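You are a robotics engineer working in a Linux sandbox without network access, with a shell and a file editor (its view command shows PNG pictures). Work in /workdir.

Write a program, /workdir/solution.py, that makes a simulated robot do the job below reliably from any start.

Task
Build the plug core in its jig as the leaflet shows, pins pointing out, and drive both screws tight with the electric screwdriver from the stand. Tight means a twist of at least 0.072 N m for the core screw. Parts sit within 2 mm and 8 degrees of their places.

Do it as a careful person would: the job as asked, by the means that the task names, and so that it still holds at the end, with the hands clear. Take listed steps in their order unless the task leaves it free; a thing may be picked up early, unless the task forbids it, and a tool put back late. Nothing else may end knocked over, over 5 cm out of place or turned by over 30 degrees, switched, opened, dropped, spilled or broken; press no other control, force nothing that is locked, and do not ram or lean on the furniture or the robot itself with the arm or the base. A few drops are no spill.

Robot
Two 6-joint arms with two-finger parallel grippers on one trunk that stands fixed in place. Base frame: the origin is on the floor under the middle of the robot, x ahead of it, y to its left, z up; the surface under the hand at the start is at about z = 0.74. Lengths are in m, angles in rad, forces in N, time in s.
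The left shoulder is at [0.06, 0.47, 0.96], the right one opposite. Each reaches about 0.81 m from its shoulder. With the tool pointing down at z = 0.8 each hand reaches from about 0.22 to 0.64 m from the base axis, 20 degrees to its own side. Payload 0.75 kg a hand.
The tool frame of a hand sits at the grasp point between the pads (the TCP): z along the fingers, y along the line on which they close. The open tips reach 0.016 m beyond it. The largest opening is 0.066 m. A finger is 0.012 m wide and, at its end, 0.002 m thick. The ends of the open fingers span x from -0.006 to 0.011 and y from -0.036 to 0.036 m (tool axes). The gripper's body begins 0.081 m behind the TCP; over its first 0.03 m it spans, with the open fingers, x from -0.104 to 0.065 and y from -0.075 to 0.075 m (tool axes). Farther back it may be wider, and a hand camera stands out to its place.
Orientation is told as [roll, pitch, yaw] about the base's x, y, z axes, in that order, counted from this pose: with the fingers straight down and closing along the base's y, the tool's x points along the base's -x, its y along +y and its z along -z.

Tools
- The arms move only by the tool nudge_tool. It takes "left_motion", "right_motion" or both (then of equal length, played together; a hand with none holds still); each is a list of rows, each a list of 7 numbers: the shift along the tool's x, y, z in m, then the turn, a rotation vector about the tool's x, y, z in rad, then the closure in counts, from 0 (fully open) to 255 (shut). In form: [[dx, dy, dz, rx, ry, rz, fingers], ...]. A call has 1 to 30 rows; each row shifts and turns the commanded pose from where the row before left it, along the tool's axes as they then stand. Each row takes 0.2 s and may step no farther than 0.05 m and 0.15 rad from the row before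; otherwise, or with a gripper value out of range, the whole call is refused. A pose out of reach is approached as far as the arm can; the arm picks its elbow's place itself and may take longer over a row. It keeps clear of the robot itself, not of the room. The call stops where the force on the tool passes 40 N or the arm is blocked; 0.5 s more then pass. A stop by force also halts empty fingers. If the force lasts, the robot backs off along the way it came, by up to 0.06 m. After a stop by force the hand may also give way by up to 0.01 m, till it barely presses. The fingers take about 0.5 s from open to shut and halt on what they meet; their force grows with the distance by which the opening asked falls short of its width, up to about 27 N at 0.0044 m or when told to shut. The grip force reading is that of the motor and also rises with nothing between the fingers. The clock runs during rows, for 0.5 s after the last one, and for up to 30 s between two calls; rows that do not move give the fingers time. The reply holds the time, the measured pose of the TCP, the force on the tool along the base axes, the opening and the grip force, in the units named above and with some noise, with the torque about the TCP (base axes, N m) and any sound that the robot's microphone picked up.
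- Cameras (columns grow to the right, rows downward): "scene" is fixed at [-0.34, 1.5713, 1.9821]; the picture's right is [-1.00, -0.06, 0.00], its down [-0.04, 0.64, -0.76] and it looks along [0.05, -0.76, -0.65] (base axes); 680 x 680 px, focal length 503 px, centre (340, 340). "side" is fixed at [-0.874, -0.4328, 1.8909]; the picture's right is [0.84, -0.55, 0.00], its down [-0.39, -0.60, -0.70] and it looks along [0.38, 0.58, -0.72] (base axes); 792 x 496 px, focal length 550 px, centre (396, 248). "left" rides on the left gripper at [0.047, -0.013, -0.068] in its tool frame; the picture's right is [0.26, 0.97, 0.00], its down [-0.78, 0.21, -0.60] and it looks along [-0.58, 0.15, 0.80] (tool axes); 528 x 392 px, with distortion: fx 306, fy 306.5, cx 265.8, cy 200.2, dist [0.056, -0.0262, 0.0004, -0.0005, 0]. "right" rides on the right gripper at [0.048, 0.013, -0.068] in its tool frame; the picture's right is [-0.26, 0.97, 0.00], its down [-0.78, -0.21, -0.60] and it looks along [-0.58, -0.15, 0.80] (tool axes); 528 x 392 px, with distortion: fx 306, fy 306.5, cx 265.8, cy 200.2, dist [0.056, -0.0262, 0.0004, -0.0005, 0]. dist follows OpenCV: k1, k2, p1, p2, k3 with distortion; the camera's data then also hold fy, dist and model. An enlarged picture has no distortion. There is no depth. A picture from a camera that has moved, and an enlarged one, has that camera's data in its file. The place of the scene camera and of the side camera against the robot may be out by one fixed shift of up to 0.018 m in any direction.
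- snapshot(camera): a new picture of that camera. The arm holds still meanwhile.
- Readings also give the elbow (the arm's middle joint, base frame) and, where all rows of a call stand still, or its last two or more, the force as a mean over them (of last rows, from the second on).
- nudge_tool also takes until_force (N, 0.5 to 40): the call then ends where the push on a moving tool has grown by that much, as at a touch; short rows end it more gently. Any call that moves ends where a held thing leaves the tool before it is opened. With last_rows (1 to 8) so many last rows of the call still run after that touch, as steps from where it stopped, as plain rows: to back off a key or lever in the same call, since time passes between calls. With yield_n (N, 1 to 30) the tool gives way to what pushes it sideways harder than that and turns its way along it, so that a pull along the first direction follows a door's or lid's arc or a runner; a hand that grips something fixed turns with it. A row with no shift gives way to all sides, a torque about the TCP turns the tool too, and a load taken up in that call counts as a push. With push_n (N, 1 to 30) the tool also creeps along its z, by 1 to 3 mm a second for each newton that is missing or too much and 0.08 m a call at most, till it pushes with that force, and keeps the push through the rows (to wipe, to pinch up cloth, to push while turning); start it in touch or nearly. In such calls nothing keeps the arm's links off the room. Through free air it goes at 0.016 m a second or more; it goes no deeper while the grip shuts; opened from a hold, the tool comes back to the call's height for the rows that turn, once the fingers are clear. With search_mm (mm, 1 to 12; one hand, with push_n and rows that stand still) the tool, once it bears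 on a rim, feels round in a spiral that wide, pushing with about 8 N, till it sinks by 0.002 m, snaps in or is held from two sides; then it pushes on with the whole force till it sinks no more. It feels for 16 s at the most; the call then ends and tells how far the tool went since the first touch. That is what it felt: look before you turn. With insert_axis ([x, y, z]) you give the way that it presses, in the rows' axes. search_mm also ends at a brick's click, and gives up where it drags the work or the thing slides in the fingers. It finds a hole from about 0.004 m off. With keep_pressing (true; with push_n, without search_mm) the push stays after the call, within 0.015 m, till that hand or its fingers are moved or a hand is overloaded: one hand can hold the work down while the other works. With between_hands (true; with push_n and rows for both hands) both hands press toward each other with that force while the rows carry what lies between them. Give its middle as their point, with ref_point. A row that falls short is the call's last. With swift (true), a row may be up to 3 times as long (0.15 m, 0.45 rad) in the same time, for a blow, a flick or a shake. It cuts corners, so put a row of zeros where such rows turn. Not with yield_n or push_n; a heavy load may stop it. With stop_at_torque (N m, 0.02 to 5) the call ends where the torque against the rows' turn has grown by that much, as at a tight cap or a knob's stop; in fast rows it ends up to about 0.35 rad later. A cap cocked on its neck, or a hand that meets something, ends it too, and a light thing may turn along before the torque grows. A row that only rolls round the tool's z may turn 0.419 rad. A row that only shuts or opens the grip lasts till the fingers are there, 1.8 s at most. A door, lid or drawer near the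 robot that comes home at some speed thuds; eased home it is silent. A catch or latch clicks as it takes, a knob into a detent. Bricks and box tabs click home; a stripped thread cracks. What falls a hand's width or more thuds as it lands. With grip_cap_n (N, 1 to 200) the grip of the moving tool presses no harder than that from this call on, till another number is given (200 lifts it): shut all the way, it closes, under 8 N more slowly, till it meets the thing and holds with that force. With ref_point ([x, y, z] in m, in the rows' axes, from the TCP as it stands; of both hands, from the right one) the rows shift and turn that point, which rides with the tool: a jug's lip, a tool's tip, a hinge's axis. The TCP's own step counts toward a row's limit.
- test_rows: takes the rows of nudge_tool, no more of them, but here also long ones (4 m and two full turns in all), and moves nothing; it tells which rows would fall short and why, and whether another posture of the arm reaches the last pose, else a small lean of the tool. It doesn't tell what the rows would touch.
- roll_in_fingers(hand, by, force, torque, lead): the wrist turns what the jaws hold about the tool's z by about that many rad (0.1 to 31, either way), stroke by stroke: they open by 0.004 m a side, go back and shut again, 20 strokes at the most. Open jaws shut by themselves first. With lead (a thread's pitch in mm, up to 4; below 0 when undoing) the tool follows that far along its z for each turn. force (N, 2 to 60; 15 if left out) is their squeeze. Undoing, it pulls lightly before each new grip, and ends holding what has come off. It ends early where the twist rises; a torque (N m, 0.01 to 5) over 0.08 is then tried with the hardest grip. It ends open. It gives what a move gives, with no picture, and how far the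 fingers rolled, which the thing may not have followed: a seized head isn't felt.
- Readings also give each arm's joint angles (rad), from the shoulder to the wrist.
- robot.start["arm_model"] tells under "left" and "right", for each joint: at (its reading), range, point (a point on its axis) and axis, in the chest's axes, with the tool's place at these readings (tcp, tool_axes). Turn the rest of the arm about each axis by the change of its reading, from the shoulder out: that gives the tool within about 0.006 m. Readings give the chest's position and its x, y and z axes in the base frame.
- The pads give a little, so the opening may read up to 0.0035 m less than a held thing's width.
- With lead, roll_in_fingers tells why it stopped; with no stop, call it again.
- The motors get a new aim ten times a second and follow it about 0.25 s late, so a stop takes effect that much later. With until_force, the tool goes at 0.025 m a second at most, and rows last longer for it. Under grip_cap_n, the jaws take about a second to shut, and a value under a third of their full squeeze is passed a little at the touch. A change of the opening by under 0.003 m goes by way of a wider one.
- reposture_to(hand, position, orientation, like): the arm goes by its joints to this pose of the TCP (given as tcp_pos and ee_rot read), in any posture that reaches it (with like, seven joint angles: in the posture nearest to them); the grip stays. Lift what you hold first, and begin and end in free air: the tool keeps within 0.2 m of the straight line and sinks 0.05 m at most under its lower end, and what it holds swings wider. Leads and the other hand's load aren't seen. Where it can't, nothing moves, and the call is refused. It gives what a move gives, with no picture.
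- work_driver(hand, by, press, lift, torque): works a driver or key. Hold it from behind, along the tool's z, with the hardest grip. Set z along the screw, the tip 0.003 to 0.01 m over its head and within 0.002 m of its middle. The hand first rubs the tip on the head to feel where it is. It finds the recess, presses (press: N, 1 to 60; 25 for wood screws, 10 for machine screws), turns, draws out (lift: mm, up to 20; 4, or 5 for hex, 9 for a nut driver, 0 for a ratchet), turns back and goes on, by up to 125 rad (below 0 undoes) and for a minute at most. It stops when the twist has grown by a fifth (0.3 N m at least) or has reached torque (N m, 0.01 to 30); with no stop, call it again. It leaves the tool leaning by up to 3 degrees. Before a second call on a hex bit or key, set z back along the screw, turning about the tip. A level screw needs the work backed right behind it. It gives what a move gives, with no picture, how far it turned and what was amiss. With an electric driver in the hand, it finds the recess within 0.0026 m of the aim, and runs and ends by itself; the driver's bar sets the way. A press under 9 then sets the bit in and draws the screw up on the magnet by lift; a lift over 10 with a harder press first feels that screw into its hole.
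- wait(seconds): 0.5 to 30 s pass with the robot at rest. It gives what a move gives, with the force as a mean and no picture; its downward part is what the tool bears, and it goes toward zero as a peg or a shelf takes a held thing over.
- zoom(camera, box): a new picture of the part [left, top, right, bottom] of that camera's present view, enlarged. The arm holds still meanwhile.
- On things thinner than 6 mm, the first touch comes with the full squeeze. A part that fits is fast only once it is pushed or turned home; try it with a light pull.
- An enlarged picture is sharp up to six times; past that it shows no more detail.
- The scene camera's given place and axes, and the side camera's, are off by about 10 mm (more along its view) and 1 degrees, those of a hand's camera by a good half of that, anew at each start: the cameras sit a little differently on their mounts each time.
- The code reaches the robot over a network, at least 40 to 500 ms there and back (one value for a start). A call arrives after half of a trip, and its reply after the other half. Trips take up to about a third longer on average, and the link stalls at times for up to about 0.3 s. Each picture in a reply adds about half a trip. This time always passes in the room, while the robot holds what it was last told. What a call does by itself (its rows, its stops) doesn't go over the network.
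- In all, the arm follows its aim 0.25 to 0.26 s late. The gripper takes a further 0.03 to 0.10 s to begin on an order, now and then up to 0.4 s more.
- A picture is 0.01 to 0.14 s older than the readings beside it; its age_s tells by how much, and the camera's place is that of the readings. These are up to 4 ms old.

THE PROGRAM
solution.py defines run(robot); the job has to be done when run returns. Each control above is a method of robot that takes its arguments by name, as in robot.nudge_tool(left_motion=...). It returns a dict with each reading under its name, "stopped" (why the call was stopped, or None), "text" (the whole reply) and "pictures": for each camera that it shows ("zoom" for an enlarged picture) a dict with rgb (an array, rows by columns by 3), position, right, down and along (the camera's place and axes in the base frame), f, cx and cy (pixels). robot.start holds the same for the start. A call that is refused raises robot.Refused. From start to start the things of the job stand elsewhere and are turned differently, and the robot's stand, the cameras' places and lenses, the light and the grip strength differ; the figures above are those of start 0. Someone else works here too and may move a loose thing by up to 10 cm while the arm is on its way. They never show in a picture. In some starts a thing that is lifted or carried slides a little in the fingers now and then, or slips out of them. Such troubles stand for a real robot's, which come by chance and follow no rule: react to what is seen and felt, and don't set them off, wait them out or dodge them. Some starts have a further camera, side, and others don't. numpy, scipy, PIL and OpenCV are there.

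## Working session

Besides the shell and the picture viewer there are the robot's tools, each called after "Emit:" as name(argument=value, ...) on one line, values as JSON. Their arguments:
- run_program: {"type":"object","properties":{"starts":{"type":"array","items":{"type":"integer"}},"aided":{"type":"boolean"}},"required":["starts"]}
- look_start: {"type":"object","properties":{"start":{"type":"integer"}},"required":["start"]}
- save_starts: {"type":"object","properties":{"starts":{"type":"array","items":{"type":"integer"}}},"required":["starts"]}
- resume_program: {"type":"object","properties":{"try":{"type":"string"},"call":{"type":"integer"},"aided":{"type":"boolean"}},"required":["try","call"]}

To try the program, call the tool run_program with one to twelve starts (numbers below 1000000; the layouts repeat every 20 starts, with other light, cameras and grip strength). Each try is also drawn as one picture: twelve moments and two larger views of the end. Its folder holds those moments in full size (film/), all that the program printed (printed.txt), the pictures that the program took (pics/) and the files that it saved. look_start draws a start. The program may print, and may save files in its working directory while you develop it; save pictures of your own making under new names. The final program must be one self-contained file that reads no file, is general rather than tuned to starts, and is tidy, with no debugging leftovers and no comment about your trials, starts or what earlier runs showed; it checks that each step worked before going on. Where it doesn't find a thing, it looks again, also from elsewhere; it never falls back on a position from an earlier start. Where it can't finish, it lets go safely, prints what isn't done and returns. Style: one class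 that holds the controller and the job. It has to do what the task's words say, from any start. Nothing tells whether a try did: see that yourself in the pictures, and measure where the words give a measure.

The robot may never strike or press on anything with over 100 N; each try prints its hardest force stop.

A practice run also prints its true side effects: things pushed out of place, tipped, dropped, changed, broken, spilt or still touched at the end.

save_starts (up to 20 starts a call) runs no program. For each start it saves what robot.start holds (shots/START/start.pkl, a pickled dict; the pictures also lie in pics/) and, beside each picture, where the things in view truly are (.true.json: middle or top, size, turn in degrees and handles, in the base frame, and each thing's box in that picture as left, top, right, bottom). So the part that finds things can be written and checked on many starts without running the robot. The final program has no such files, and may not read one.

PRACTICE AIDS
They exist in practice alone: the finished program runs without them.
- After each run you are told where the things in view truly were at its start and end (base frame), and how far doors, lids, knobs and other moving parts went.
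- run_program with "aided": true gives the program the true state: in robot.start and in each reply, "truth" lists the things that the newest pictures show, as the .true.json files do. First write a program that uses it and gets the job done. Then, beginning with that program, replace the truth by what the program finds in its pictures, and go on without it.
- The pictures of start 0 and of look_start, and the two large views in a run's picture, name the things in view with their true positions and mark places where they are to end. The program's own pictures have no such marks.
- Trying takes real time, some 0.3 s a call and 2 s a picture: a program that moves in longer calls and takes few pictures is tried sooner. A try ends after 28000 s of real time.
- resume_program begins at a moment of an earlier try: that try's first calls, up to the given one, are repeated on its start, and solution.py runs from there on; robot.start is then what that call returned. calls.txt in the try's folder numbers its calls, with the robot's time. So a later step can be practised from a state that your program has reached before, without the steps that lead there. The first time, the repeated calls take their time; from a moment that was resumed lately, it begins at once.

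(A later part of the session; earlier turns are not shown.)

```bash
cd /workdir && sed -n 331,602p src/e_job.py
```

```text
            corner = np.clip(project(as_picture(lens), point) - size / 2, 0, full - size)
        shot = self.robot.zoom(camera=hand, box=np.r_[corner, corner + size].astype(int).tolist())["pictures"]["zoom"]
        axes = Rotation.from_matrix(np.c_[shot["right"], shot["down"], shot["along"]]).as_matrix()
        camera = frame(axes, shot["position"])
        self.nominal_mount.setdefault(hand, inverse(forward(hand, self.joints[hand])) @ camera)
        self.joints[hand] = backward(hand, camera @ inverse(self.nominal_mount[hand]))
        return as_picture(shot)

    def scene(self, hand, doubts):
        """Bodies and groups as the camera should see them; a free-standing thing doubted carries all that stand."""
        to_camera = inverse(self.camera(hand))
        bodies = [{"name": "fingers", "model": fingers_shape(self.opening(hand)), "pose": inverse(self.mount[hand]),
                   "groups": [], "fitted": False}]
        groups, anchor = dict.fromkeys(doubts), [name for name in doubts if not self.base[name]]
        for name in self.base:
            pose, stack = to_camera @ self.pose_of(name), self.stack_under(name)
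            carriers = [other for other in doubts if other in stack or other in anchor and hand not in stack]
            bodies.append({"name": name, "model": SHAPES[kind_of(name)], "pose": pose, "groups": carriers,
                           "fitted": name in doubts, "match": 0.0, "shown": 0.0})
            if name in doubts:
                pivot, step = pose, np.zeros(6)
                if self.socket[name] is not None:
                    step = step_between(self.socket[name], self.local[name])
                elif self.base[name] == hand:
                    pivot = facing(apply(bodies[0]["pose"], PAD), bodies[0]["pose"][:3, 1])
                elif self.base[name]:
                    pivot = facing(apply(to_camera, self.middle_of(name)))
                else:
                    pivot = pose @ inverse(self.local[name])
                groups[name] = {"pose": pivot, "spread": doubts[name], "step": step, "groups": carriers}
        return bodies, groups

    def study(self, hand, picture, doubts):
        """Fits the doubted things to a picture and notes their poses; returns how well those seen match.

        If the first is a free-standing thing, it is the mark by which the arm's readings are corrected.
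        """
        bodies, groups = track(picture, *self.scene(hand, doubts))
        seen = {body["name"]: body["match"] for body in bodies if body["fitted"] and body["shown"] > 60
                and body["match"] > (0.7 if body["name"] in POCKETS else 0.55)}
        poses = {hand: inverse(self.mount[hand]), **{body["name"]: body["pose"] for body in bodies}}
        for name, group in groups.items():
            base = self.base[name]
            if not base and name not in seen:
                return {}
            if not base:
                self.learn(hand, name, group["pose"], group["doubt"])
            elif name in seen:
                self.local[name] = inverse(poses[base]) @ poses[name]
        return seen

    def find_mount(self, hand):
        """Finds how the camera sits on the hand from the outline of its fingers."""
        fits = []
        for opening in (40, OPEN):
            self.set_fingers(hand, opening)
            picture = self.picture(hand)
            pose = inverse(self.nominal_mount[hand])
            fingers = {"name": "fingers", "model": fingers_shape(self.opening(hand)), "pose": pose,
                       "groups": ["fingers"], "fitted": True}
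            groups = {"fingers": {"pose": pose, "spread": spread(6, 6, 6, 0.4, 0.4, 0.4), "step": np.zeros(6)}}
            trials = [np.r_[pose[2, :3] * depth * MM, 0, 0, 0] for depth in range(-12, 13, 3)]
            step = best_shift(shrunk(picture, 3), [fingers], groups, "fingers", GREEN, 25, trials)[1]
            move_group([fingers], groups, "fingers", step)
            fits += [body for body in track(picture, [fingers], groups)[0] if body["match"] > 0.55]
        if fits:
            steps = [step_between(pose, body["pose"]) for body in fits]
            self.mount[hand] = inverse(moved(pose, np.mean(steps, 0)))
        return bool(fits)

    def scan(self, hand):
        """Looks over the hand's whole view for those large things whose places are unknown."""
        wide = self.picture(hand)
        masks = colour_masks(wide)
        self.overviews.append((hand, self.joints[hand], wide, masks))
        for name in FIXTURES:
            if name in self.base and self.share_in_view(hand, wide, name) > 0.7:
                if not self.study(hand, wide, {name: FAR}) and name not in BOLTED:
                    self.forget(name)
        for name in (*FIXTURES, "shell", "cover", *{"driver"} & set(self.last_seen)):
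            for votes, point in self.patches(hand, wide, masks, name) if name not in self.base else ():
                if self.recognise(hand, wide, votes, point, name):
                    break
        return wide, masks

    def share_in_view(self, hand, picture, name):
        bodies, _ = self.scene(hand, {})
        body = next(body for body in bodies if body["name"] == name)
        pixels = project(picture, apply(body["pose"], body["model"]["points"]))
        free = sample(render(picture, bodies[:1], GREEN)[2], pixels, cv2.INTER_NEAREST) < 0
        return np.mean(free & np.all((pixels > 0) & (pixels < picture["rgb"].shape[1::-1]), 1))

    def votes_for(self, hand, picture, masks, name):
        """For each pixel 1 if it has the thing's colour, -1 if not, and 0 if something known may have it there."""
        colour, (bodies, _) = COLOURS[kind_of(name)], self.scene(hand, {})
        shades, _, owners = render(picture, bodies, GREEN)
        alike = [number for number, body in enumerate(bodies)
                 if body["name"] in ("fingers", "driver", "leaflet") or COLOURS[kind_of(body["name"])] == colour]
        known = np.isin(owners, alike) | (colour == "black") & (shades.max(2) < 70)
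        return np.float32(np.where(masks[colour], 1, -1) * (cv2.dilate(np.uint8(known), np.ones((5, 5))) == 0))

    def patches(self, hand, picture, masks, name):
        """Patches of the thing's colour and size that nothing known explains: votes for it, and its place."""
        kind, camera, votes = kind_of(name), self.camera(hand), self.votes_for(hand, picture, masks, name)
        mark, size = (masks["red"], 0.02) if kind == "stand" else (masks[COLOURS[kind]], size_of(name))
        heights = self.obstacles(*NAMES * (name in FIXTURES))[0] + (0.108 if kind == "stand" else 0.006)
        found = []
        for outline in cv2.findContours(np.uint8(mark & (votes != 0)), cv2.RETR_LIST, cv2.CHAIN_APPROX_NONE)[0]:
            if cv2.contourArea(outline, True) < -6:
                middle, sides, _ = cv2.minAreaRect(outline)
                depths = np.arange(0.05, 0.7, MM)
                sight = apply(camera, np.outer(depths, sight_lines(picture, middle)))
                hit = np.argmax(sight[:, 2] < height_under(heights, sight))
                ratio = (max(sides) + 1) * depths[hit] / picture["f"] / size
                if hit and 0.4 < ratio < 1.7 and self.on_bench(sight[hit]):
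                    found.append((abs(np.log(ratio)), sight[hit]))
        return [(votes, point) for _, point in sorted(found, key=lambda patch: patch[0])[:3]]

    def on_bench(self, points, margin=0.0):
        """Whether points lie over this station's part of the bench, to which the jig is bolted."""
        if "jig" not in self.base:
            return np.all(abs(points[..., :2] - (0.44, 0)) < (0.28, 0.52), -1)
        return np.all(abs(apply(inverse(self.pose_of("jig")), points)[..., :2]) + margin < (0.385, 0.23), -1)

    def likely_poses(self, hand, picture, votes, spot, kind, rests, count, reach):
        """The attitudes and poses (camera frame) in which a thing near that spot fits the picture, best first."""
        options, stride = [], 6 if size_of(kind) > 0.1 else 15
        for rest in rests:
            yaws = np.arange(0, 360 if abs(rest[2, 2]) < 0.999 else ALIKE_AFTER.get(kind, 360), stride) - 180
            poses = inverse(self.camera(hand)) @ np.array([frame(about_z(yaw * DEG), spot) @ rest for yaw in yaws])
            options += [(score, kind, rest, pose)
                        for score, pose in outline_fits(picture, votes, SHAPES[kind], poses, reach)[:count]]
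        return [option[1:] for option in sorted(options, key=lambda option: -option[0]) if option[0] > 0.3]

    def best_pose(self, hand, picture, name, options, doubt):
        """Fits the options to the picture's edges and returns the best one's body, with its attitude and doubt."""
        fits = []
        for kind, rest, pose in options:
            bodies = self.scene(hand, {})[0][:1 if name in FIXTURES else None]
            bodies.append({"name": name, "kind": kind, "rest": rest, "model": SHAPES[kind], "pose": pose,
                           "groups": [name], "fitted": True})
            if kind == "stand":
                bodies.insert(1, dict(bodies[-1], name="driver", model=SHAPES["driver"], fitted=False))
            pivot = frame(self.camera(hand)[:3, :3].T, pose[:3, 3])
            groups = {name: {"pose": pivot, "spread": doubt, "step": np.zeros(6)}}
            refine(shrunk(picture, 3), bodies, groups, GREEN, (8, 5, 3))
            fits.append((bodies, groups))
        fits = [track(picture, *fit) for fit in sorted(fits, key=lambda fit: -evidence(fit[0]))[:4]]
        bodies, groups = max(fits, key=lambda fit: evidence(fit[0]))
        return dict(bodies[-1], doubt=groups[name].get("doubt"))

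    def recognise(self, hand, wide, votes, point, name):
        """Tries a large thing in every attitude on a patch of its colour, and notes it if it fits."""
        kind, size = kind_of(name), size_of(name)
        spot = np.r_[point[:2], TABLE if name in FIXTURES else height_under(self.obstacles()[0], point)]
        options = [option for rival in (("shell", "cover") if kind in ("shell", "cover") else (kind,))
                   for option in self.likely_poses(hand, wide, votes, spot, rival, resting_poses(rival), 8, size / 3)]
        if not options:
            return False
        close = self.picture(hand, apply(self.camera(hand) @ options[0][2], SHAPES[kind]["points"].mean(0)),
                             0.8 * size + 0.01)
        found = [self.best_pose(hand, close, name, options, spread(15, 15, 10, 3, 3, 10))]
        prop = self.prop_near(spot, size) if name in self.last_seen and name not in FIXTURES else None
        if prop and found[0]["match"] < 0.75 and name != "driver":
            options += self.likely_poses(hand, wide, votes, spot, kind, leaning_poses(kind), 2, size / 3)
            found.append(self.best_pose(hand, close, name, options, spread(5, 5, 5, 12, 12, 12)))
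        body = max(found, key=lambda body: evidence([body]))
        if body["match"] < 0.6 or body["kind"] != kind or body["shown"] < 1.3 * size / body["pose"][2, 3] * close["f"]:
            return False
        pose = self.camera(hand) @ body["pose"]
        rest = max(resting_poses(kind), key=lambda rest: rest[2, :3] @ pose[2, :3])
        if prop and rest[2, :3] @ pose[2, :3] < np.cos(6 * DEG):
            self.note_carried(name, prop, pose)
            return True
        self.note_standing(name, laid_flat(pose, rest, spot[2]), height_doubt=(0.3 if name in FIXTURES else 2) * MM)
        self.learn(hand, name, body["pose"] @ inverse(self.local[name]), body["doubt"])
        if name == "stand" and "driver" not in (*self.base, *self.last_seen):
            self.note_seated("driver", "stand", DRIVER_SOCKET)
        return True

    def close_look(self, hand, name, point, reach):
        """A close picture of where a small part may lie, and its likeliest poses there, each with its attitude."""
        kind, size = kind_of(name), size_of(name)
        prop = self.prop_near(point, size)
        if prop:
            self.study(hand, self.picture(hand, point, 0.07), self.doubts_about(hand, prop))
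        look = self.picture(hand, point, reach + size)
        look.update(camera=self.camera(hand), bodies=self.scene(hand, {})[0])
        brush = np.ones((2 + int(MM / length(point - look["camera"][:3, 3]) * look["f"]),) * 2)
        edges = cv2.morphologyEx(render(look, look["bodies"], GREEN)[0].sum(2), cv2.MORPH_GRADIENT, brush)
        look["known"] = dict(look, edges=np.float32(edges > 0))
        votes = self.votes_for(hand, look, colour_masks(look), name)
        spot, guesses = np.r_[point[:2], height_under(self.obstacles()[0], point)], []
        for flat in (True, False)[:1 + bool(prop)]:
            rests = resting_poses(kind) if flat else leaning_poses(kind)
            for _, rest, pose in self.likely_poses(hand, look, votes, spot, kind, rests, 3 if flat else 1, reach)[:8]:
                pose, bodies = fit_to_looks([look], SHAPES[kind], look["camera"] @ pose, LYING if flat else LEANING)
                guesses.append({"pose": pose, "rest": rest if flat else None, "bodies": bodies})
        return look, sorted(guesses, key=worth, reverse=True)[:5]

    def identify(self, name, look, guesses):
        """Tests guesses at a small part's pose from two more sides, and notes the best if it holds."""
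        model, looks = SHAPES[kind_of(name)], [look]
        point = apply(guesses[0]["pose"], model["points"].mean(0))
        for hand, pose in self.views_of(point, 0.15, (5, -10, 20), 0.7)[:2]:
            self.travel(hand, pose)
            look, more = self.close_look(hand, name, point, 10 * MM)
            looks, guesses = looks + [look], guesses + more
        heights = self.obstacles()[0]
        for guess in guesses:
            pose, rest = fit_to_looks(looks, model, guess["pose"], LOOSE)[0], guess["rest"]
            if rest is not None:
                points = apply(pose, np.vstack([model["points"], model["centre"]]))
                floors = height_under(heights, points)
                pose = laid_flat(pose, rest, floors[abs(floors - points[:, 2].min()).argmin()])
            guess.update(pose=pose, bodies=fit_to_looks(looks, model, pose, spread(1.5, 1.5, 0.15, 1, 1, 1.8))[1])
        best = max(guesses, key=worth)
        if np.mean([body["match"] for body in best["bodies"]]) < 0.68:
            return False
        if best["rest"] is None:
            self.note_carried(name, self.prop_near(point, 0.1), best["pose"])
        else:
            self.note_standing(name, best["pose"], 5 * MM)
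        return True

    def prop_near(self, point, reach):
        """The fixture, if any, against which a thing at that point may lean."""
        gaps = [(max((abs(apply(inverse(self.pose_of(name)), point)) - SHAPES[name]["points"].max(0))[:2]), name)
                for name in FIXTURES if name in self.base]
        return min(gaps + [(reach / 2, "")])[1]

    def find_leaflet(self):
        """Finds the leaflet's easel as a long straight border between green table and white paper."""
        cell = 0.005
        ground = lattice(np.arange(0, 1.1, cell), np.arange(-0.8, 0.8, cell), [TABLE]).reshape(220, 320, 3)
        green = pale = np.zeros(ground.shape[:2], bool)
        for hand, joints, picture, masks in self.overviews:
            camera = true_pose(hand, joints, self.estimate[self.slots[hand]]) @ self.mount[hand]
            pixels = np.float32(project(picture, apply(inverse(camera), ground)))
            green = green | (cv2.remap(np.uint8(masks["green"]), pixels, None, cv2.INTER_NEAREST) > 0)
            pale = pale | (cv2.remap(np.uint8(masks["pale"]), pixels, None, cv2.INTER_NEAREST) > 0)
        votes = np.float32(np.where(green, -1, pale))
        offsets = lattice(np.arange(-55, 56), np.arange(-55, 56), [0]).reshape(111, 111, 3) * cell
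        fits = []
        for yaw in np.arange(-135, -44, 1.5) * DEG:
            along, back, _ = np.moveaxis(offsets @ about_z(yaw), -1, 0)
            stencil = np.where((abs(along) < 0.21) & (back > 0), 1, -1) * (abs(along) < 0.25) * (abs(back) < 0.03)
            scores = cv2.filter2D(votes, -1, np.float32(stencil / abs(stencil).sum())) * (ground[..., 0] < 0.75)
            scores *= abs(ground[..., 1]) < 0.45
            fits.append((scores.max(), frame(about_z(yaw), ground.reshape(-1, 3)[scores.argmax()])))
        score, pose = max(fits, key=lambda fit: fit[0])
        if score > 0.45:
            self.note_standing("leaflet", pose)
            for name in [name for name in SEATS if name in self.base]:
                along, back, _ = apply(inverse(pose), self.middle_of(name))
                if back > 0 and abs(along) < 0.21 + back:
                    del self.base[name]

    def survey(self):
        """Looks over the bench from above with both hands."""
        for hand in HANDS:
            self.reset_aim(hand)
        for pitch, heading in ((-8, 0), (5, 20), (-15, -20)):
            for hand, side in (("right", -1), ("left", 1)):
                for y in (0.02, 0.14, 0.26)[::-side]:
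                    self.travel(hand, hand_pose((0.25, side * y, 1.04), -side * (8 + heading) * DEG, pitch * DEG))
                    if hand in self.mount or self.find_mount(hand):
                        self.scan(hand)
            self.find_leaflet()
            if all(name in self.base for name in (*FIXTURES, "leaflet")):
                break
```

```bash
cd /workdir && cat src/f_handle.py
```

```text
    def middle_of(self, name):
        return apply(self.pose_of(name), SHAPES[kind_of(name)]["points"].mean(0))

    def doubt_of(self, name):
        base = self.base[name]
        if self.socket[name] is None:
            return CLOSE if not base else HELD if base in HANDS else LOOSE
        return WOBBLY[kind_of(name)] if base == "holder" else THREADED if base == "cover" else POCKETED

    def doubts_about(self, hand, name):
        """How far the thing may be off, with all that it stands in or bears, and what the hand holds."""
        bottoms = (self.stack_under(name)[0], hand)
        stacks = sorted((self.stack_under(other) for other in self.base), key=len)
        return {stack[-1]: self.doubt_of(stack[-1]) for stack in stacks if stack[0] in bottoms}

    def look_at(self, hand, name, radius=0.035):
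        return self.study(hand, self.picture(hand, self.middle_of(name), radius), self.doubts_about(hand, name))

    def sees_held(self, name, beside, centre, radius):
        """Measures a held thing and what is beside it in one picture; it may have slid in the fingers."""
        hand = self.base[name]
        for width in (radius, radius + 0.03):
            picture = self.picture(hand, centre, width)
            for doubt, needed in ((HELD, 0.55), (SLID, 0.78 if name in POCKETS else 0.6)):
                hold = self.local[name]
                if self.study(hand, picture, {**self.doubts_about(hand, beside), name: doubt}).get(name, 0) > needed:
                    return True
                self.local[name] = hold
        return False

    def views_of(self, point, distance, pitches=(-15, 0, -30, -45), apart=0.45):
        """Hands and poses from which a camera sees the point, the easiest first, each from another side."""
        maps, views = self.obstacles(), []
        for hand in self.mount:
            bearing = np.arctan2(*(point - SHOULDERS[hand])[1::-1])
            spot = apply(self.mount[hand], unit(np.array([0, -0.2, 1])) * distance)
            angles = lattice(np.arange(-150, 151, 30), pitches, [0])[:, :2]
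            poses = np.array([hand_pose(point, bearing + side * DEG, pitch * DEG) @ frame(None, TIP - spot)
                              for side, pitch in angles])
            sight = np.linspace(self.mount[hand][:3, 3], spot, 20)
            costs = strain(self.joints_for(hand, poses)) + np.sum(((angles - (0, pitches[0])) / (120, 40)) ** 2, 1)
            costs += 3 * (headroom(maps[1], poses, sight) < -0.025) + self.variety(len(costs))
            costs[self.clearance(hand, poses, OPEN, maps[1:]) < 0.012] = np.inf
            views += [(cost, hand, pose) for cost, pose in zip(costs, poses) if np.isfinite(cost)]
        chosen = []
        for _, hand, pose in sorted(views, key=lambda view: view[0]):
            if all(length((pose @ self.mount[hand] - other @ self.mount[by])[:3, 3]) > apart * distance
                   for by, other in chosen):
                chosen.append((hand, pose))
        return chosen

    def find(self, name):
        """Looks for a thing all over the bench, beginning where it was last seen."""
        if name in self.base:
            return
        for other in ("shell", "cover"):
            if name in ("shell", "cover", "tray") and self.base.get(other, True) is None:
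                self.forget(other)
        near = self.last_seen.setdefault(name, np.array([0.4, 0, TABLE]))
        spots = lattice((0.26, 0.41, 0.56, 0.68), np.arange(-0.375, 0.4, 0.15), [TABLE])
        spots = sorted(spots[self.on_bench(spots, -0.03)], key=lambda spot: length(spot - near))
        tiles = apply(self.pose_of("jig"), lattice(range(-54, 55, 36), (-32, 0, 32), [20]) * MM) if self.done else []
        rounds = [(np.r_[near[:2], TABLE], 3, [])] + [(spot, 1, []) for spot in spots]
        rounds.insert(4, (np.mean(tiles, 0) if self.done else near, 3, tiles))
        for point, count, also in rounds:
            for hand, pose in (self.views_of(point, 0.22) or self.views_of(point, 0.36, (0, 15, -15)))[:count]:
                self.travel(hand, pose)
                wide, masks = self.scan(hand)
                if name in POCKETS:
                    self.search(hand, name, [*(patch[1] for patch in self.patches(hand, wide, masks, name)), *also])
                if name in self.base:
                    return
        self.setbacks += 3
        raise InterruptedError(f"the {name} is nowhere to be seen")

    def search(self, hand, name, points):
        """Looks closely at places where a small part may lie, and follows up the most promising."""
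        leads = [self.close_look(hand, name, point, 18 * MM) for point in points]
        leads = [lead for lead in leads if lead[1] and lead[1][0]["bodies"][0]["match"] > 0.7]
        for lead in sorted(leads, key=lambda lead: -worth(lead[1][0]))[:2]:
            if self.identify(name, *lead):
                break

    def look_into_holder(self):
        """Notes which of the small parts are in the holder's pockets."""
        self.find("holder")
        for hand, pose in self.views_of(self.middle_of("holder"), 0.19)[:3]:
            wanted = [name for name in POCKETS if name not in self.base]
            if not wanted:
                break
            self.travel(hand, pose)
            picture = self.picture(hand, self.middle_of("holder"), 0.08)
            if not self.study(hand, picture, {"holder": FAR}):
                self.forget("holder")
                raise InterruptedError("the holder is not where it was")
            for name in wanted:
                self.note_seated(name, "holder", at(*POCKETS[name], SLOT_FLOOR))
            seen = self.study(hand, picture, self.doubts_about(hand, "holder"))
            for name in set(wanted) - set(seen):
                self.forget(name)

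    def locate(self, name):
        """Makes sure that the places of a part and of all that stands round it are known."""
        for other in (*FIXTURES, "shell", "cover"):
            self.find(other)
        if name in POCKETS and name not in self.base:
            if self.prop_near(self.last_seen.setdefault(name, self.middle_of("holder")), 0) == "holder":
                self.look_into_holder()
        self.find(name)

    # ------------------------------------------------------------ planning

    def variety(self, count):
        """Costs drawn by chance, so that what has gone wrong is tried in another way."""
        return max(self.setbacks - 1, 0) * self.chance.random(count)

    def goals_of(self, name):
        """The poses to which a thing must be brought: far enough into its seat to be let go, or onto a screw."""
        if name == "driver":
            return [frame(about_z(angle * DEG), self.head_of(SCREWS[0])) for angle in range(0, 360, 10)]
        base, seat = SEATS[name]
        seat = raised(self.pose_of(base) @ seat, (SEAT_DEPTHS[kind_of(name)] - GUIDED) * MM)
        return [seat @ symmetry for symmetry in symmetries(kind_of(name))]

    def reach_costs(self, hand, tools, widths, maps, slack=0.0):
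        """The cost of each pose of the tool round a thing of that width; tight room for the fingers costs extra."""
        costs = np.where(tools[:, 2, 2] < np.where(tools[:, 2, 3] > TABLE + 0.08, 0.2, -0.5), 0.0, np.inf)
        for height in (0, HOVER):
            rows = np.isfinite(costs)
            if rows.any():
                costs[rows] += strain(self.joints_for(hand, frame(None, height * UP) @ tools[rows]), 10 * slack)
        for width in np.unique(widths):
            for gap, penalty in ((1, np.inf), (5, np.inf), (10, 1.3), (16, 0.7)):
                rows = (widths == width) & np.isfinite(costs)
                if rows.any():
                    costs[rows] += np.where(self.clearance(hand, tools[rows], width + gap, maps) > -slack, 0, penalty)
        return costs

    def grip_costs(self, name, pose, maps, skew=0):
        """The cost of every grip of every hand on the thing at that pose."""
        table = GRIPS[kind_of(name)]
        tools = pose @ table["pose"] @ skewed(skew)
        return np.concatenate([table["cost"] / 2 + self.reach_costs(hand, tools, table["width"], maps)
                               for hand in self.mount])

    def free_spots(self, name):
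        """Points on the table with the most room round them, near where both arms reach."""
        room = cv2.distanceTransform(np.uint8(self.obstacles(name)[0] < TABLE + MM), cv2.DIST_L2, 3) * MM
        spots = lattice(np.arange(0.24, 0.6, 0.01), np.arange(-0.36, 0.36, 0.01), [TABLE])
        spots = spots[self.on_bench(spots, 0.04 + size_of(name) / 2)]
        scores = np.minimum(height_under(room, spots), size_of(name) / 2 + 0.04) - 0.1 * length(spots[:, :2] - (0.36, 0))
        chosen = []
        for _ in range(4):
            chosen.append(spots[scores.argmax()])
            scores[length(spots - chosen[-1]) < 0.07] = -np.inf
        return chosen

    def stopovers(self, name, rests):
        """Poses on the table in those attitudes; what it costs to go on from each of them, and with each grip."""
        maps = self.obstacles(name)
        stops = [frame(about_z(yaw * DEG), spot) @ rest
                 for rest, spot, yaw in itertools.product(rests, self.free_spots(name), range(0, 360, 30))]
        stops = [stop @ twin for stop in stops for twin in symmetries(kind_of(name))[::6 if name in SCREWS else 1]]
        there = np.array([self.grip_costs(name, stop, maps) for stop in stops])
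        with_grip = np.min([self.grip_costs(name, goal, maps) for goal in self.goals_of(name)], 0)
        for _ in range(3):
            from_stop = np.min(there + with_grip, 1)
            with_grip = np.minimum(with_grip, DETOUR + np.min(there + from_stop[:, None], 0))
        return stops, from_stop, with_grip

    def plan_grip(self, name):
        """Hand, grip, width and skew by which a thing gets to its goal, if need be by way of the table."""
        def joints(pose):
            return np.vstack([self.joints_for(hand, pose @ table["pose"]) for hand in self.mount])

        maps, table, pose = self.obstacles(name), GRIPS[kind_of(name)], self.pose_of(name)
        placing = np.min([self.grip_costs(name, goal, maps) + wrist_turn(name, joints(pose), joints(goal))
                          for goal in self.goals_of(name)], 0)
        for leeway, skew in ((1, 0), (3.5, 0), (3.5, 12), (3.5, -12)):
            taking = self.grip_costs(name, raised(pose, leeway * MM), maps, skew)
            costs = taking + placing
            if costs.min() > DETOUR + 4 and np.isfinite(taking.min()) and name != "driver":
                costs = taking + self.stopovers(name, resting_poses(kind_of(name)))[2]
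            if np.isfinite(costs.min()):
                hand, grip = divmod(np.argmin(costs + self.variety(len(costs))), len(table["cost"]))
                return list(self.mount)[hand], table["pose"][grip], table["width"][grip], skew
        self.forget(name)
        raise InterruptedError(f"no hand can get at the {name}")

    def easiest(self, name, goals, costs=0.0, slack=3 * MM):
        """The number of the pose to which the held thing is brought most easily; None if it gets to none."""
        hand = self.base[name]
        tools = np.array(goals) @ inverse(self.local[name])
        costs = (costs + self.reach_costs(hand, tools, np.full(len(tools), self.opening(hand)), self.obstacles(), slack)
                 + wrist_turn(name, self.joints[hand], self.joints_for(hand, tools)))
        return costs.argmin() if np.isfinite(costs.min()) else None

    # ------------------------------------------------------------ handling the parts

    def open_round(self, hand, name, pose, width, gaps):
        """Opens the fingers round a part by the widest of the gaps for which there is room at that pose."""
        maps = self.obstacles(name)
        roomy = [gap for gap in gaps if self.clearance(hand, pose[None], width + gap + 1, maps)[0] > -2.5 * MM]
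        self.set_fingers(hand, width + max(roomy, default=gaps[0]))

    def pinch(self, hand, name, grip, width):
        """Shuts the fingers on a thing, which their pads centre and set square."""
        self.set_fingers(hand, 0)
        if self.opening(hand) > width + 1.5:
            self.set_fingers(hand, self.opening(hand) + 4)
            self.approach(hand, raised(self.tool(hand), 3 * MM), tolerance=1 * MM, tries=3)
            self.set_fingers(hand, 0)
        if not -min(3.5, width / 2) < self.opening(hand) - width < 1.5:
            self.set_fingers(hand, max(self.opening(hand), width) + 6)
            raise InterruptedError(f"the fingers missed the {name}")
        off = step_between(self.pose_of(name) @ grip, self.tool(hand)) * (1, 0, 1, 0, 1, 0)
        self.note_carried(name, hand, self.tool(hand) @ inverse(moved(grip, off)))

    def rise(self, hand, gently, height):
        tool = self.tool(hand)
        self.approach(hand, raised(tool, gently), tolerance=2 * MM, stride=4 * MM, tries=1)
        self.approach(hand, raised(tool, height), tolerance=4 * MM, stride=HOVER, tries=1)

    def confirm(self, hand, name, radius):
        """Looks at a thing that is to be taken, and forgets its place if it is not there."""
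        for width in (radius, 2 * radius):
            seen = self.look_at(hand, name, width)
            if name in seen:
                return
        self.forget(next(other for other in self.stack_under(name) if other not in (*seen, *BOLTED, *self.done)))
        raise InterruptedError(f"the {name} is not where it was")

    def pick(self, name, hand, grip, width, skew):
        def goal(height):
            return raised(self.pose_of(name) @ grip @ skewed(skew), height)

        self.open_round(hand, name, goal(12 * MM), width, (5, 10, 15, 24))
        self.travel(hand, goal(HOVER))
        for radius, height, tolerance in ((0.06, 16 * MM, 1.5 * MM), (0.035, 11 * MM, 0.8 * MM)):
            self.confirm(hand, name, radius)
            if np.isinf(self.reach_costs(hand, goal(3 * MM)[None], width, self.obstacles(name), 5 * MM)):
                raise InterruptedError(f"there is no room for that grip on the {name}")
            self.approach(hand, goal(height), tolerance=tolerance, stride=12 * MM, tries=4)
        self.open_round(hand, name, goal(0), width, (5, 7, 10, 13))
        overlap = (apply(self.pose_of(name), SHAPES[kind_of(name)]["points"])[:, 2].max()
                   - apply(goal(0), TIP_CORNERS)[:, 2].min())
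        self.lower(hand, goal(-4 * MM if overlap < 5 * MM else -0.5 * MM))
        self.relax(hand)
        self.pinch(hand, name, grip, width)
        self.rise(hand, 9 * MM, HOVER)

    def let_go(self, name, hand):
        """Opens the fingers without letting the arm spring down or aside."""
        self.relax(hand)
        self.open_round(hand, name, self.tool(hand), self.opening(hand), (5, 7, 10))

    def put_down(self, name, hand):
        """Sets the held part on the table so that it can be taken better, or else just as it hangs."""
        def goal(height):
            return raised(stops[choice], height) @ inverse(self.local[name])

        rests = [*resting_poses(kind_of(name)), laid_down(kind_of(name), FINGERS_DOWN @ self.local[name][:3, :3])]
        stops, costs, _ = self.stopovers(name, rests)
        costs = np.minimum(costs, 60)
        costs[-len(stops) // len(rests):] = 80
        for look in (True, False):
            choice = self.easiest(name, stops, costs, 2 * MM if look else 5 * MM)
            choice = self.easiest(name, stops, costs, 20 * MM) if choice is None else choice
            if choice is None:
                raise RuntimeError(f"the {name} cannot be set down")
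            self.travel(hand, goal(HOVER))
            if look:
                self.scan(hand)
                self.sees_held(name, name, self.middle_of(name), 0.035)
        self.approach(hand, goal(6 * MM), tolerance=1.5 * MM, stride=12 * MM, tries=3)
        self.lower(hand, goal(-5 * MM))
        self.let_go(name, hand)
        self.forget(name)
        self.rise(hand, 12 * MM, HOVER + 15 * MM)
        self.set_fingers(hand, OPEN)

    def stir(self, hand, poses, radii, point=TIP):
        """Leads the tool through poses while the wrist circles a point of it by the given radii."""
        angles = 1.15 * np.arange(len(poses))
        sideways = np.linalg.pinv(arm_jacobian(hand, self.joints[hand], point)[[0, 1, 5], 3:], 0.05)[:, :2]
        circles = np.c_[np.cos(angles), np.sin(angles)] * np.array(radii)[:, None] @ sideways.T
        self.steer(hand, self.joints_for(hand, np.array(poses)), False, np.pad(circles, ((0, 0), (3, 0))))

    def over_seat(self, name, level, slide=(0, 0), dip=(0, 0)):
        """The part's pose at a level (mm) over its seat, slid aside (mm) and dipped toward one corner."""
        base, seat = SEATS[name]
        tilt = np.array(ENTRY_TILTS[kind_of(name)]) * (-dip[1], dip[0]) * DEG
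        return moved(self.pose_of(base) @ seat, np.r_[np.r_[slide, level] * MM, tilt, 0])

    def off_seat(self, name):
        return apply(inverse(self.over_seat(name, 0)), self.pose_of(name)[:3, 3]) / MM

    def feel_in(self, name, hand, dip):
        """Sets the held part on the rim of its seat with one corner dipping in, and slides it till it sinks.

        It comes down along the camera's line of sight, on which its place is least well known.
        """
        def goal(*place):
            return self.over_seat(name, *place) @ inverse(self.local[name])

        def on_sight(distance):
            return goal(rim + distance * sight[2], distance * sight[:2] - 0.9 * corner, dip)

        depth, corner, point = SEAT_DEPTHS[kind_of(name)], np.sign(dip), self.local[name][:3, 3]
        sight = unit(apply(inverse(self.over_seat(name, depth)), self.camera(hand)[:3, 3]))
        rim, push, circles = depth + 0.3, np.zeros(2), [0.8 * MM] * 6 + [0]
        self.approach(hand, raised(on_sight(2), 2.5 * MM), point, 0.6 * MM, 4)
        for distance in (2, 0, -2):
            self.lower(hand, raised(on_sight(distance), -0.5 * MM), point)
        self.lower(hand, goal(depth - 5, self.off_seat(name)[:2], dip), point)
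        rim = self.off_seat(name)[2]
        for slide in (0, 0.7, 1.4, 2, 2):
            off, force = self.off_seat(name), self.force(hand)
            if off[2] < max(rim - 2.5, depth - 4, 1.5) or length(force[:2]) > 6.5:
                break
            push += 0.4 * (slide * corner - off[:2]) * (length(force[:2]) < 4)
            self.load[hand] = np.clip(self.load[hand] - 0.4 * (TOUCH - force[2]), -3, 0)
            self.stir(hand, [goal(off[2] - 2, slide * corner + push, dip)] * 7, circles, point)
        self.load[hand], off = 0, self.off_seat(name)
        self.stir(hand, [goal(off[2] - 1.5, off[:2], dip * share) for share in np.linspace(1, 0, 7)], circles, point)
        levels = np.arange(depth - GUIDED + 1)
        free = self.clearance(hand, np.array([goal(level) for level in levels]), self.opening(hand), self.obstacles()) > 0
        self.lower(hand, goal(min(levels[free], default=levels[-1]) - 2, self.off_seat(name)[:2]), point)

    def insert(self, name, hand):
        """Puts the held part into its seat and lets go, unless that cannot be done the way it is held."""
        def sees_it(radius):
            return self.sees_held(name, base, self.over_seat(name, depth + 8)[:3, 3], radius + size_of(name) / 3)

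        base, depth = SEATS[name][0], SEAT_DEPTHS[kind_of(name)]
        choice = self.easiest(name, self.goals_of(name))
        if choice is None:
            return False
        self.local[name] = self.local[name] @ inverse(symmetries(kind_of(name))[choice])
        self.travel(hand, self.over_seat(name, HOVER / MM) @ inverse(self.local[name]))
        dips = lattice((1, -1, 0.3, -0.3), (1, -1, 0.3, -0.3), [0])[:, :2]
        costs = 10 * (2 - abs(dips).sum(1))
        seen = sees_it(0.05)
        for _ in range(5):
            choice = self.easiest(name, [self.over_seat(name, depth - GUIDED, dip=dip) for dip in dips], costs)
            if choice is None or not seen:
                break
            costs[choice] += 9
            above = self.over_seat(name, depth + 10, dip=dips[choice])
            self.approach(hand, above @ inverse(self.local[name]), self.local[name][:3, 3], 1.5 * MM, 3, 15 * MM)
            if not sees_it(0.03):
                break
            self.feel_in(name, hand, dips[choice])
            sees_it(0.03)
            if self.off_seat(name)[2] < depth - 2.3:
                self.let_go(name, hand)
                self.note_seated(name, *SEATS[name])
                self.rise(hand, 9 * MM, 25 * MM)
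                self.set_fingers(hand, OPEN)
                return True
            self.relax(hand)
        return False

    def sits_right(self, hand, name):
        picture = self.picture(hand, self.middle_of(name), 0.045)
        self.local[name] = self.socket[name]
        seen = self.study(hand, picture, {**self.doubts_about(hand, name), name: UNPROVEN})
        off = step_between(self.socket[name], self.local[name])
        self.local[name] = self.socket[name]
        return name in seen and length(off[:3]) < 1.8 * MM and length(off[3:5 if name in SCREWS else 6]) < 9 * DEG

    def is_home(self, name, hand=None):
        """Whether a part sits home, seen aslant by the hand that has put it in or else from several sides."""
        self.note_seated(name, *SEATS[name])
        middle = self.middle_of(name)
        if hand and unit(self.camera(hand)[:3, 3] - middle)[2] < np.cos(18 * DEG) and self.sits_right(hand, name):
            return True
        for hand, pose in self.views_of(middle, 0.14, (10, 0, 25))[:3]:
            self.travel(hand, pose)
            if self.sits_right(hand, name):
                return True
        self.forget(name)
        return False

    def fit(self, name):
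        """Brings a part from wherever it is into its seat."""
        place = self.middle_of(name) if name in self.base else self.last_seen.get(name, UP)
        if self.base.get(name) not in HANDS and length((place - self.over_seat(name, 0)[:3, 3])[:2]) < 10 * MM:
            if self.is_home(name):
                return
        for _ in range(4):
            if self.base.get(name) not in HANDS:
                self.locate(name)
                self.pick(name, *self.plan_grip(name))
            hand = self.base[name]
            if not self.insert(name, hand):
                self.put_down(name, hand)
            elif self.is_home(name, hand):
                return
        raise InterruptedError(f"the {name} does not go home")
```

```bash
cd /workdir && cat src/g_drive.py; grep -E "close|IDENT" runs/031_start21/log.txt | cut -c1-200 | head -30
```

```text
    # ------------------------------------------------------------ the screwdriver

    def head_of(self, name):
        return apply(self.pose_of(name), SCREW_LENGTH * MM * UP)

    def take_driver(self):
        """Takes the driver from the side, so that the camera looks down its shaft."""
        self.locate("driver")
        hand, grip, width, skew = self.plan_grip("driver")
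        if self.socket["driver"] is None:
            return self.pick("driver", hand, grip, width, skew)
        self.set_fingers(hand, OPEN)
        self.travel(hand, self.pose_of("driver") @ grip @ at(0, 0, -50))
        for tolerance in (2 * MM, 1 * MM):
            if "driver" not in self.look_at(hand, "stand", 0.11):
                raise InterruptedError("the driver cannot be made out in its stand")
            self.approach(hand, self.pose_of("driver") @ grip, tolerance=tolerance, tries=4, stride=15 * MM)
        self.pinch(hand, "driver", grip, width)
        self.approach(hand, raised(self.tool(hand), 0.08), self.local["driver"][:3, 3], 3 * MM, 2)

    def see_bit(self, target):
        """Measures how the driver sits in the fingers and where the target is under its bit."""
        if not self.sees_held("driver", target, apply(self.pose_of("driver"), 0.06 * UP), 0.05):
            raise InterruptedError(f"the driver cannot be made out over the {target}")

    def drive(self, name):
        """Sets the bit into the screw's head and presses, which starts the motor, till the screw is down."""
        if self.base.get("driver") not in HANDS:
            self.take_driver()
        hand, attitudes = self.base["driver"], self.goals_of("driver")
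        choice = self.easiest("driver", attitudes, self.variety(len(attitudes)))
        if choice is None:
            self.return_driver()
            raise InterruptedError("the driver does not get to the screws the way it is held")

        def goal(height):
            return frame(attitudes[choice][:3, :3], self.head_of(name) + height * MM * UP) @ inverse(self.local["driver"])

        def bit():
            return self.local["driver"][:3, 3]

        def offset():
            return (self.pose_of("driver")[:3, 3] - self.head_of(name)) / MM

        def press(force, level, rows):
            self.load[hand] = -force
            self.steer(hand, [self.joints_for(hand, goal(level))] * rows, False)

        def felt():
            return self.force(hand)[2]

        def check_bit():
            self.see_bit("cover")
            self.probe("check")
            if length(offset()[:2]) > 3:
                raise InterruptedError(f"the bit is not in the head of the {name}")

        self.travel(hand, goal(20))
        for level in (5, 2):
            self.see_bit("cover")
            self.approach(hand, goal(level), bit(), level * 0.35 * MM)
        self.load[hand] = -2.5
        self.stir(hand, [goal(-3)] * 8, [MM] * 7 + [0], bit())
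        check_bit()
        start = offset()[2]
        press(DRIVING_PRESS / 3, start - 3, 1)
        self.note_seated(name, "cover", SEATS[name][1] @ at(0, 0, -SCREW_TRAVEL))
        press(DRIVING_PRESS - 3, start - 5, 12)
        for _ in range(4):
            press(np.clip(DRIVING_PRESS + 1 - felt(), 0, 5) - self.load[hand], start - 5, 7)
            log("FELT", felt(), self.load[hand], offset())
            if felt() > DRIVING_PRESS - 2:
                break
        firm = felt() > DRIVING_PRESS - 4
        press(0, offset()[2] - 1, 1)
        check_bit()
        self.steer(hand, [self.joints_for(hand, raised(self.tool(hand), 30 * MM))], False)
        self.see_bit("cover")
        self.probe("up")
        if not firm or self.local[name][2, 3] - self.socket[name][2, 3] > SCREW_TRAVEL * MM * 0.6:
            raise InterruptedError(f"the {name} has not come tight")

    def return_driver(self):
        hand = self.base["driver"]

        def goal(height):
            return raised(self.pose_of("stand"), height * MM) @ inverse(self.local["driver"])

        self.travel(hand, goal(STAND_TOP + 20))
        for level in (8, 4):
            self.see_bit("stand")
            self.approach(hand, goal(STAND_TOP + level), self.local["driver"][:3, 3], level * 0.25 * MM, 4)
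        self.stir(hand, [goal(STAND_TOP - depth) for depth in range(0, 15, 2)], np.zeros(8))
        if self.pose_of("driver")[2, 3] > TABLE + (STAND_TOP - 7) * MM:
            raise InterruptedError("the bit missed the hole of the stand")
        self.approach(hand, goal(10), self.local["driver"][:3, 3], 3 * MM, 1)
        self.approach(hand, goal(5.5), tolerance=1 * MM, tries=3, stride=2.5 * MM)
        for opening in (self.opening(hand) + 3, OPEN):
            self.set_fingers(hand, opening)
        self.note_seated("driver", "stand", DRIVER_SOCKET)
        self.approach(hand, self.tool(hand) @ at(0, 0, -55), tolerance=5 * MM, tries=1, stride=15 * MM)
        if "driver" not in self.look_at(hand, "stand", 0.11):
            raise RuntimeError("the driver does not stand in its stand")

    # ------------------------------------------------------------ the job as a whole

    def get_clear(self):
        """After a mishap: lifts the hands off the work and notes what they have lost."""
        for hand in set(HANDS) - self.parked:
            held = next((name for name, base in self.base.items() if base == hand), None)
            self.load[hand] = 0
            if apply(self.tool(hand), TIP)[2] < TABLE + 0.06 or held == "driver":
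                self.rise(hand, 9 * MM, HOVER)
            if held:
                self.set_fingers(hand, 0)
            if held and self.opening(hand) < 1:
                self.forget(held)
            if held not in self.base:
                self.set_fingers(hand, OPEN)
            elif held != "driver" and self.setbacks % 3 == 0:
                self.put_down(held, hand)

    def persist(self, step, *arguments):
        """Does a step, and after a mishap gets clear and does it again."""
        self.setbacks = 0
        while self.setbacks < 12:
            try:
                if self.setbacks:
                    self.get_clear()
                return step(*arguments)
            except InterruptedError as mishap:
                print("Mishap:", mishap)
                self.setbacks += 1
        raise RuntimeError("too many mishaps in one step")

    def work(self):
        self.persist(self.survey)
        for name in FIXTURES:
            self.persist(self.find, name)
        for name in POCKETS:
            self.persist(self.locate, name)
        for name in SEATS:
            self.persist(self.fit, name)
            self.done.append(name)
        for name in SCREWS:
            self.persist(self.drive, name)
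        self.persist(self.return_driver)
        for hand in set(HANDS) - self.parked:
            self.park(hand)
[66]   close r cutout [336.04  -5.4  763.58] [] 2.3s
[66] CHECKPOINT close t=169
[68]   close r cutout [348.67  -1.32 761.44] [] 2.4s
[68] CHECKPOINT close t=169
[69]   close r cutout [571.54 279.5  745.77] ['F0.84/420', 'F0.74/420', 'F0.77/330'] 0.8s
[69] CHECKPOINT close t=169
[73]   close l cutout [570.94 273.83 745.39] ['F0.96/605', 'F0.96/595', 'F0.94/600'] 0.9s
[73] CHECKPOINT close t=193
[75]   close l cutout [570.94 273.83 745.39] ['F0.97/660', 'F0.97/645', 'F0.97/605'] 0.6s
[75] CHECKPOINT close t=199
[75]  IDENT cutout True 7s F623 [0.66 0.94 0.98] [570. 266. 748.] t0; F622 [0.66 0.95 0.98] [570. 266. 748.] t0; TRUE [(576, 270, 748, 0)]
```

```bash
cd /workdir && ./mk full && df -h /workdir | tail -1 && du -sh runs
```

```text
/dev/vda        252G  2.4G   79G   3% /
815M	runs
```

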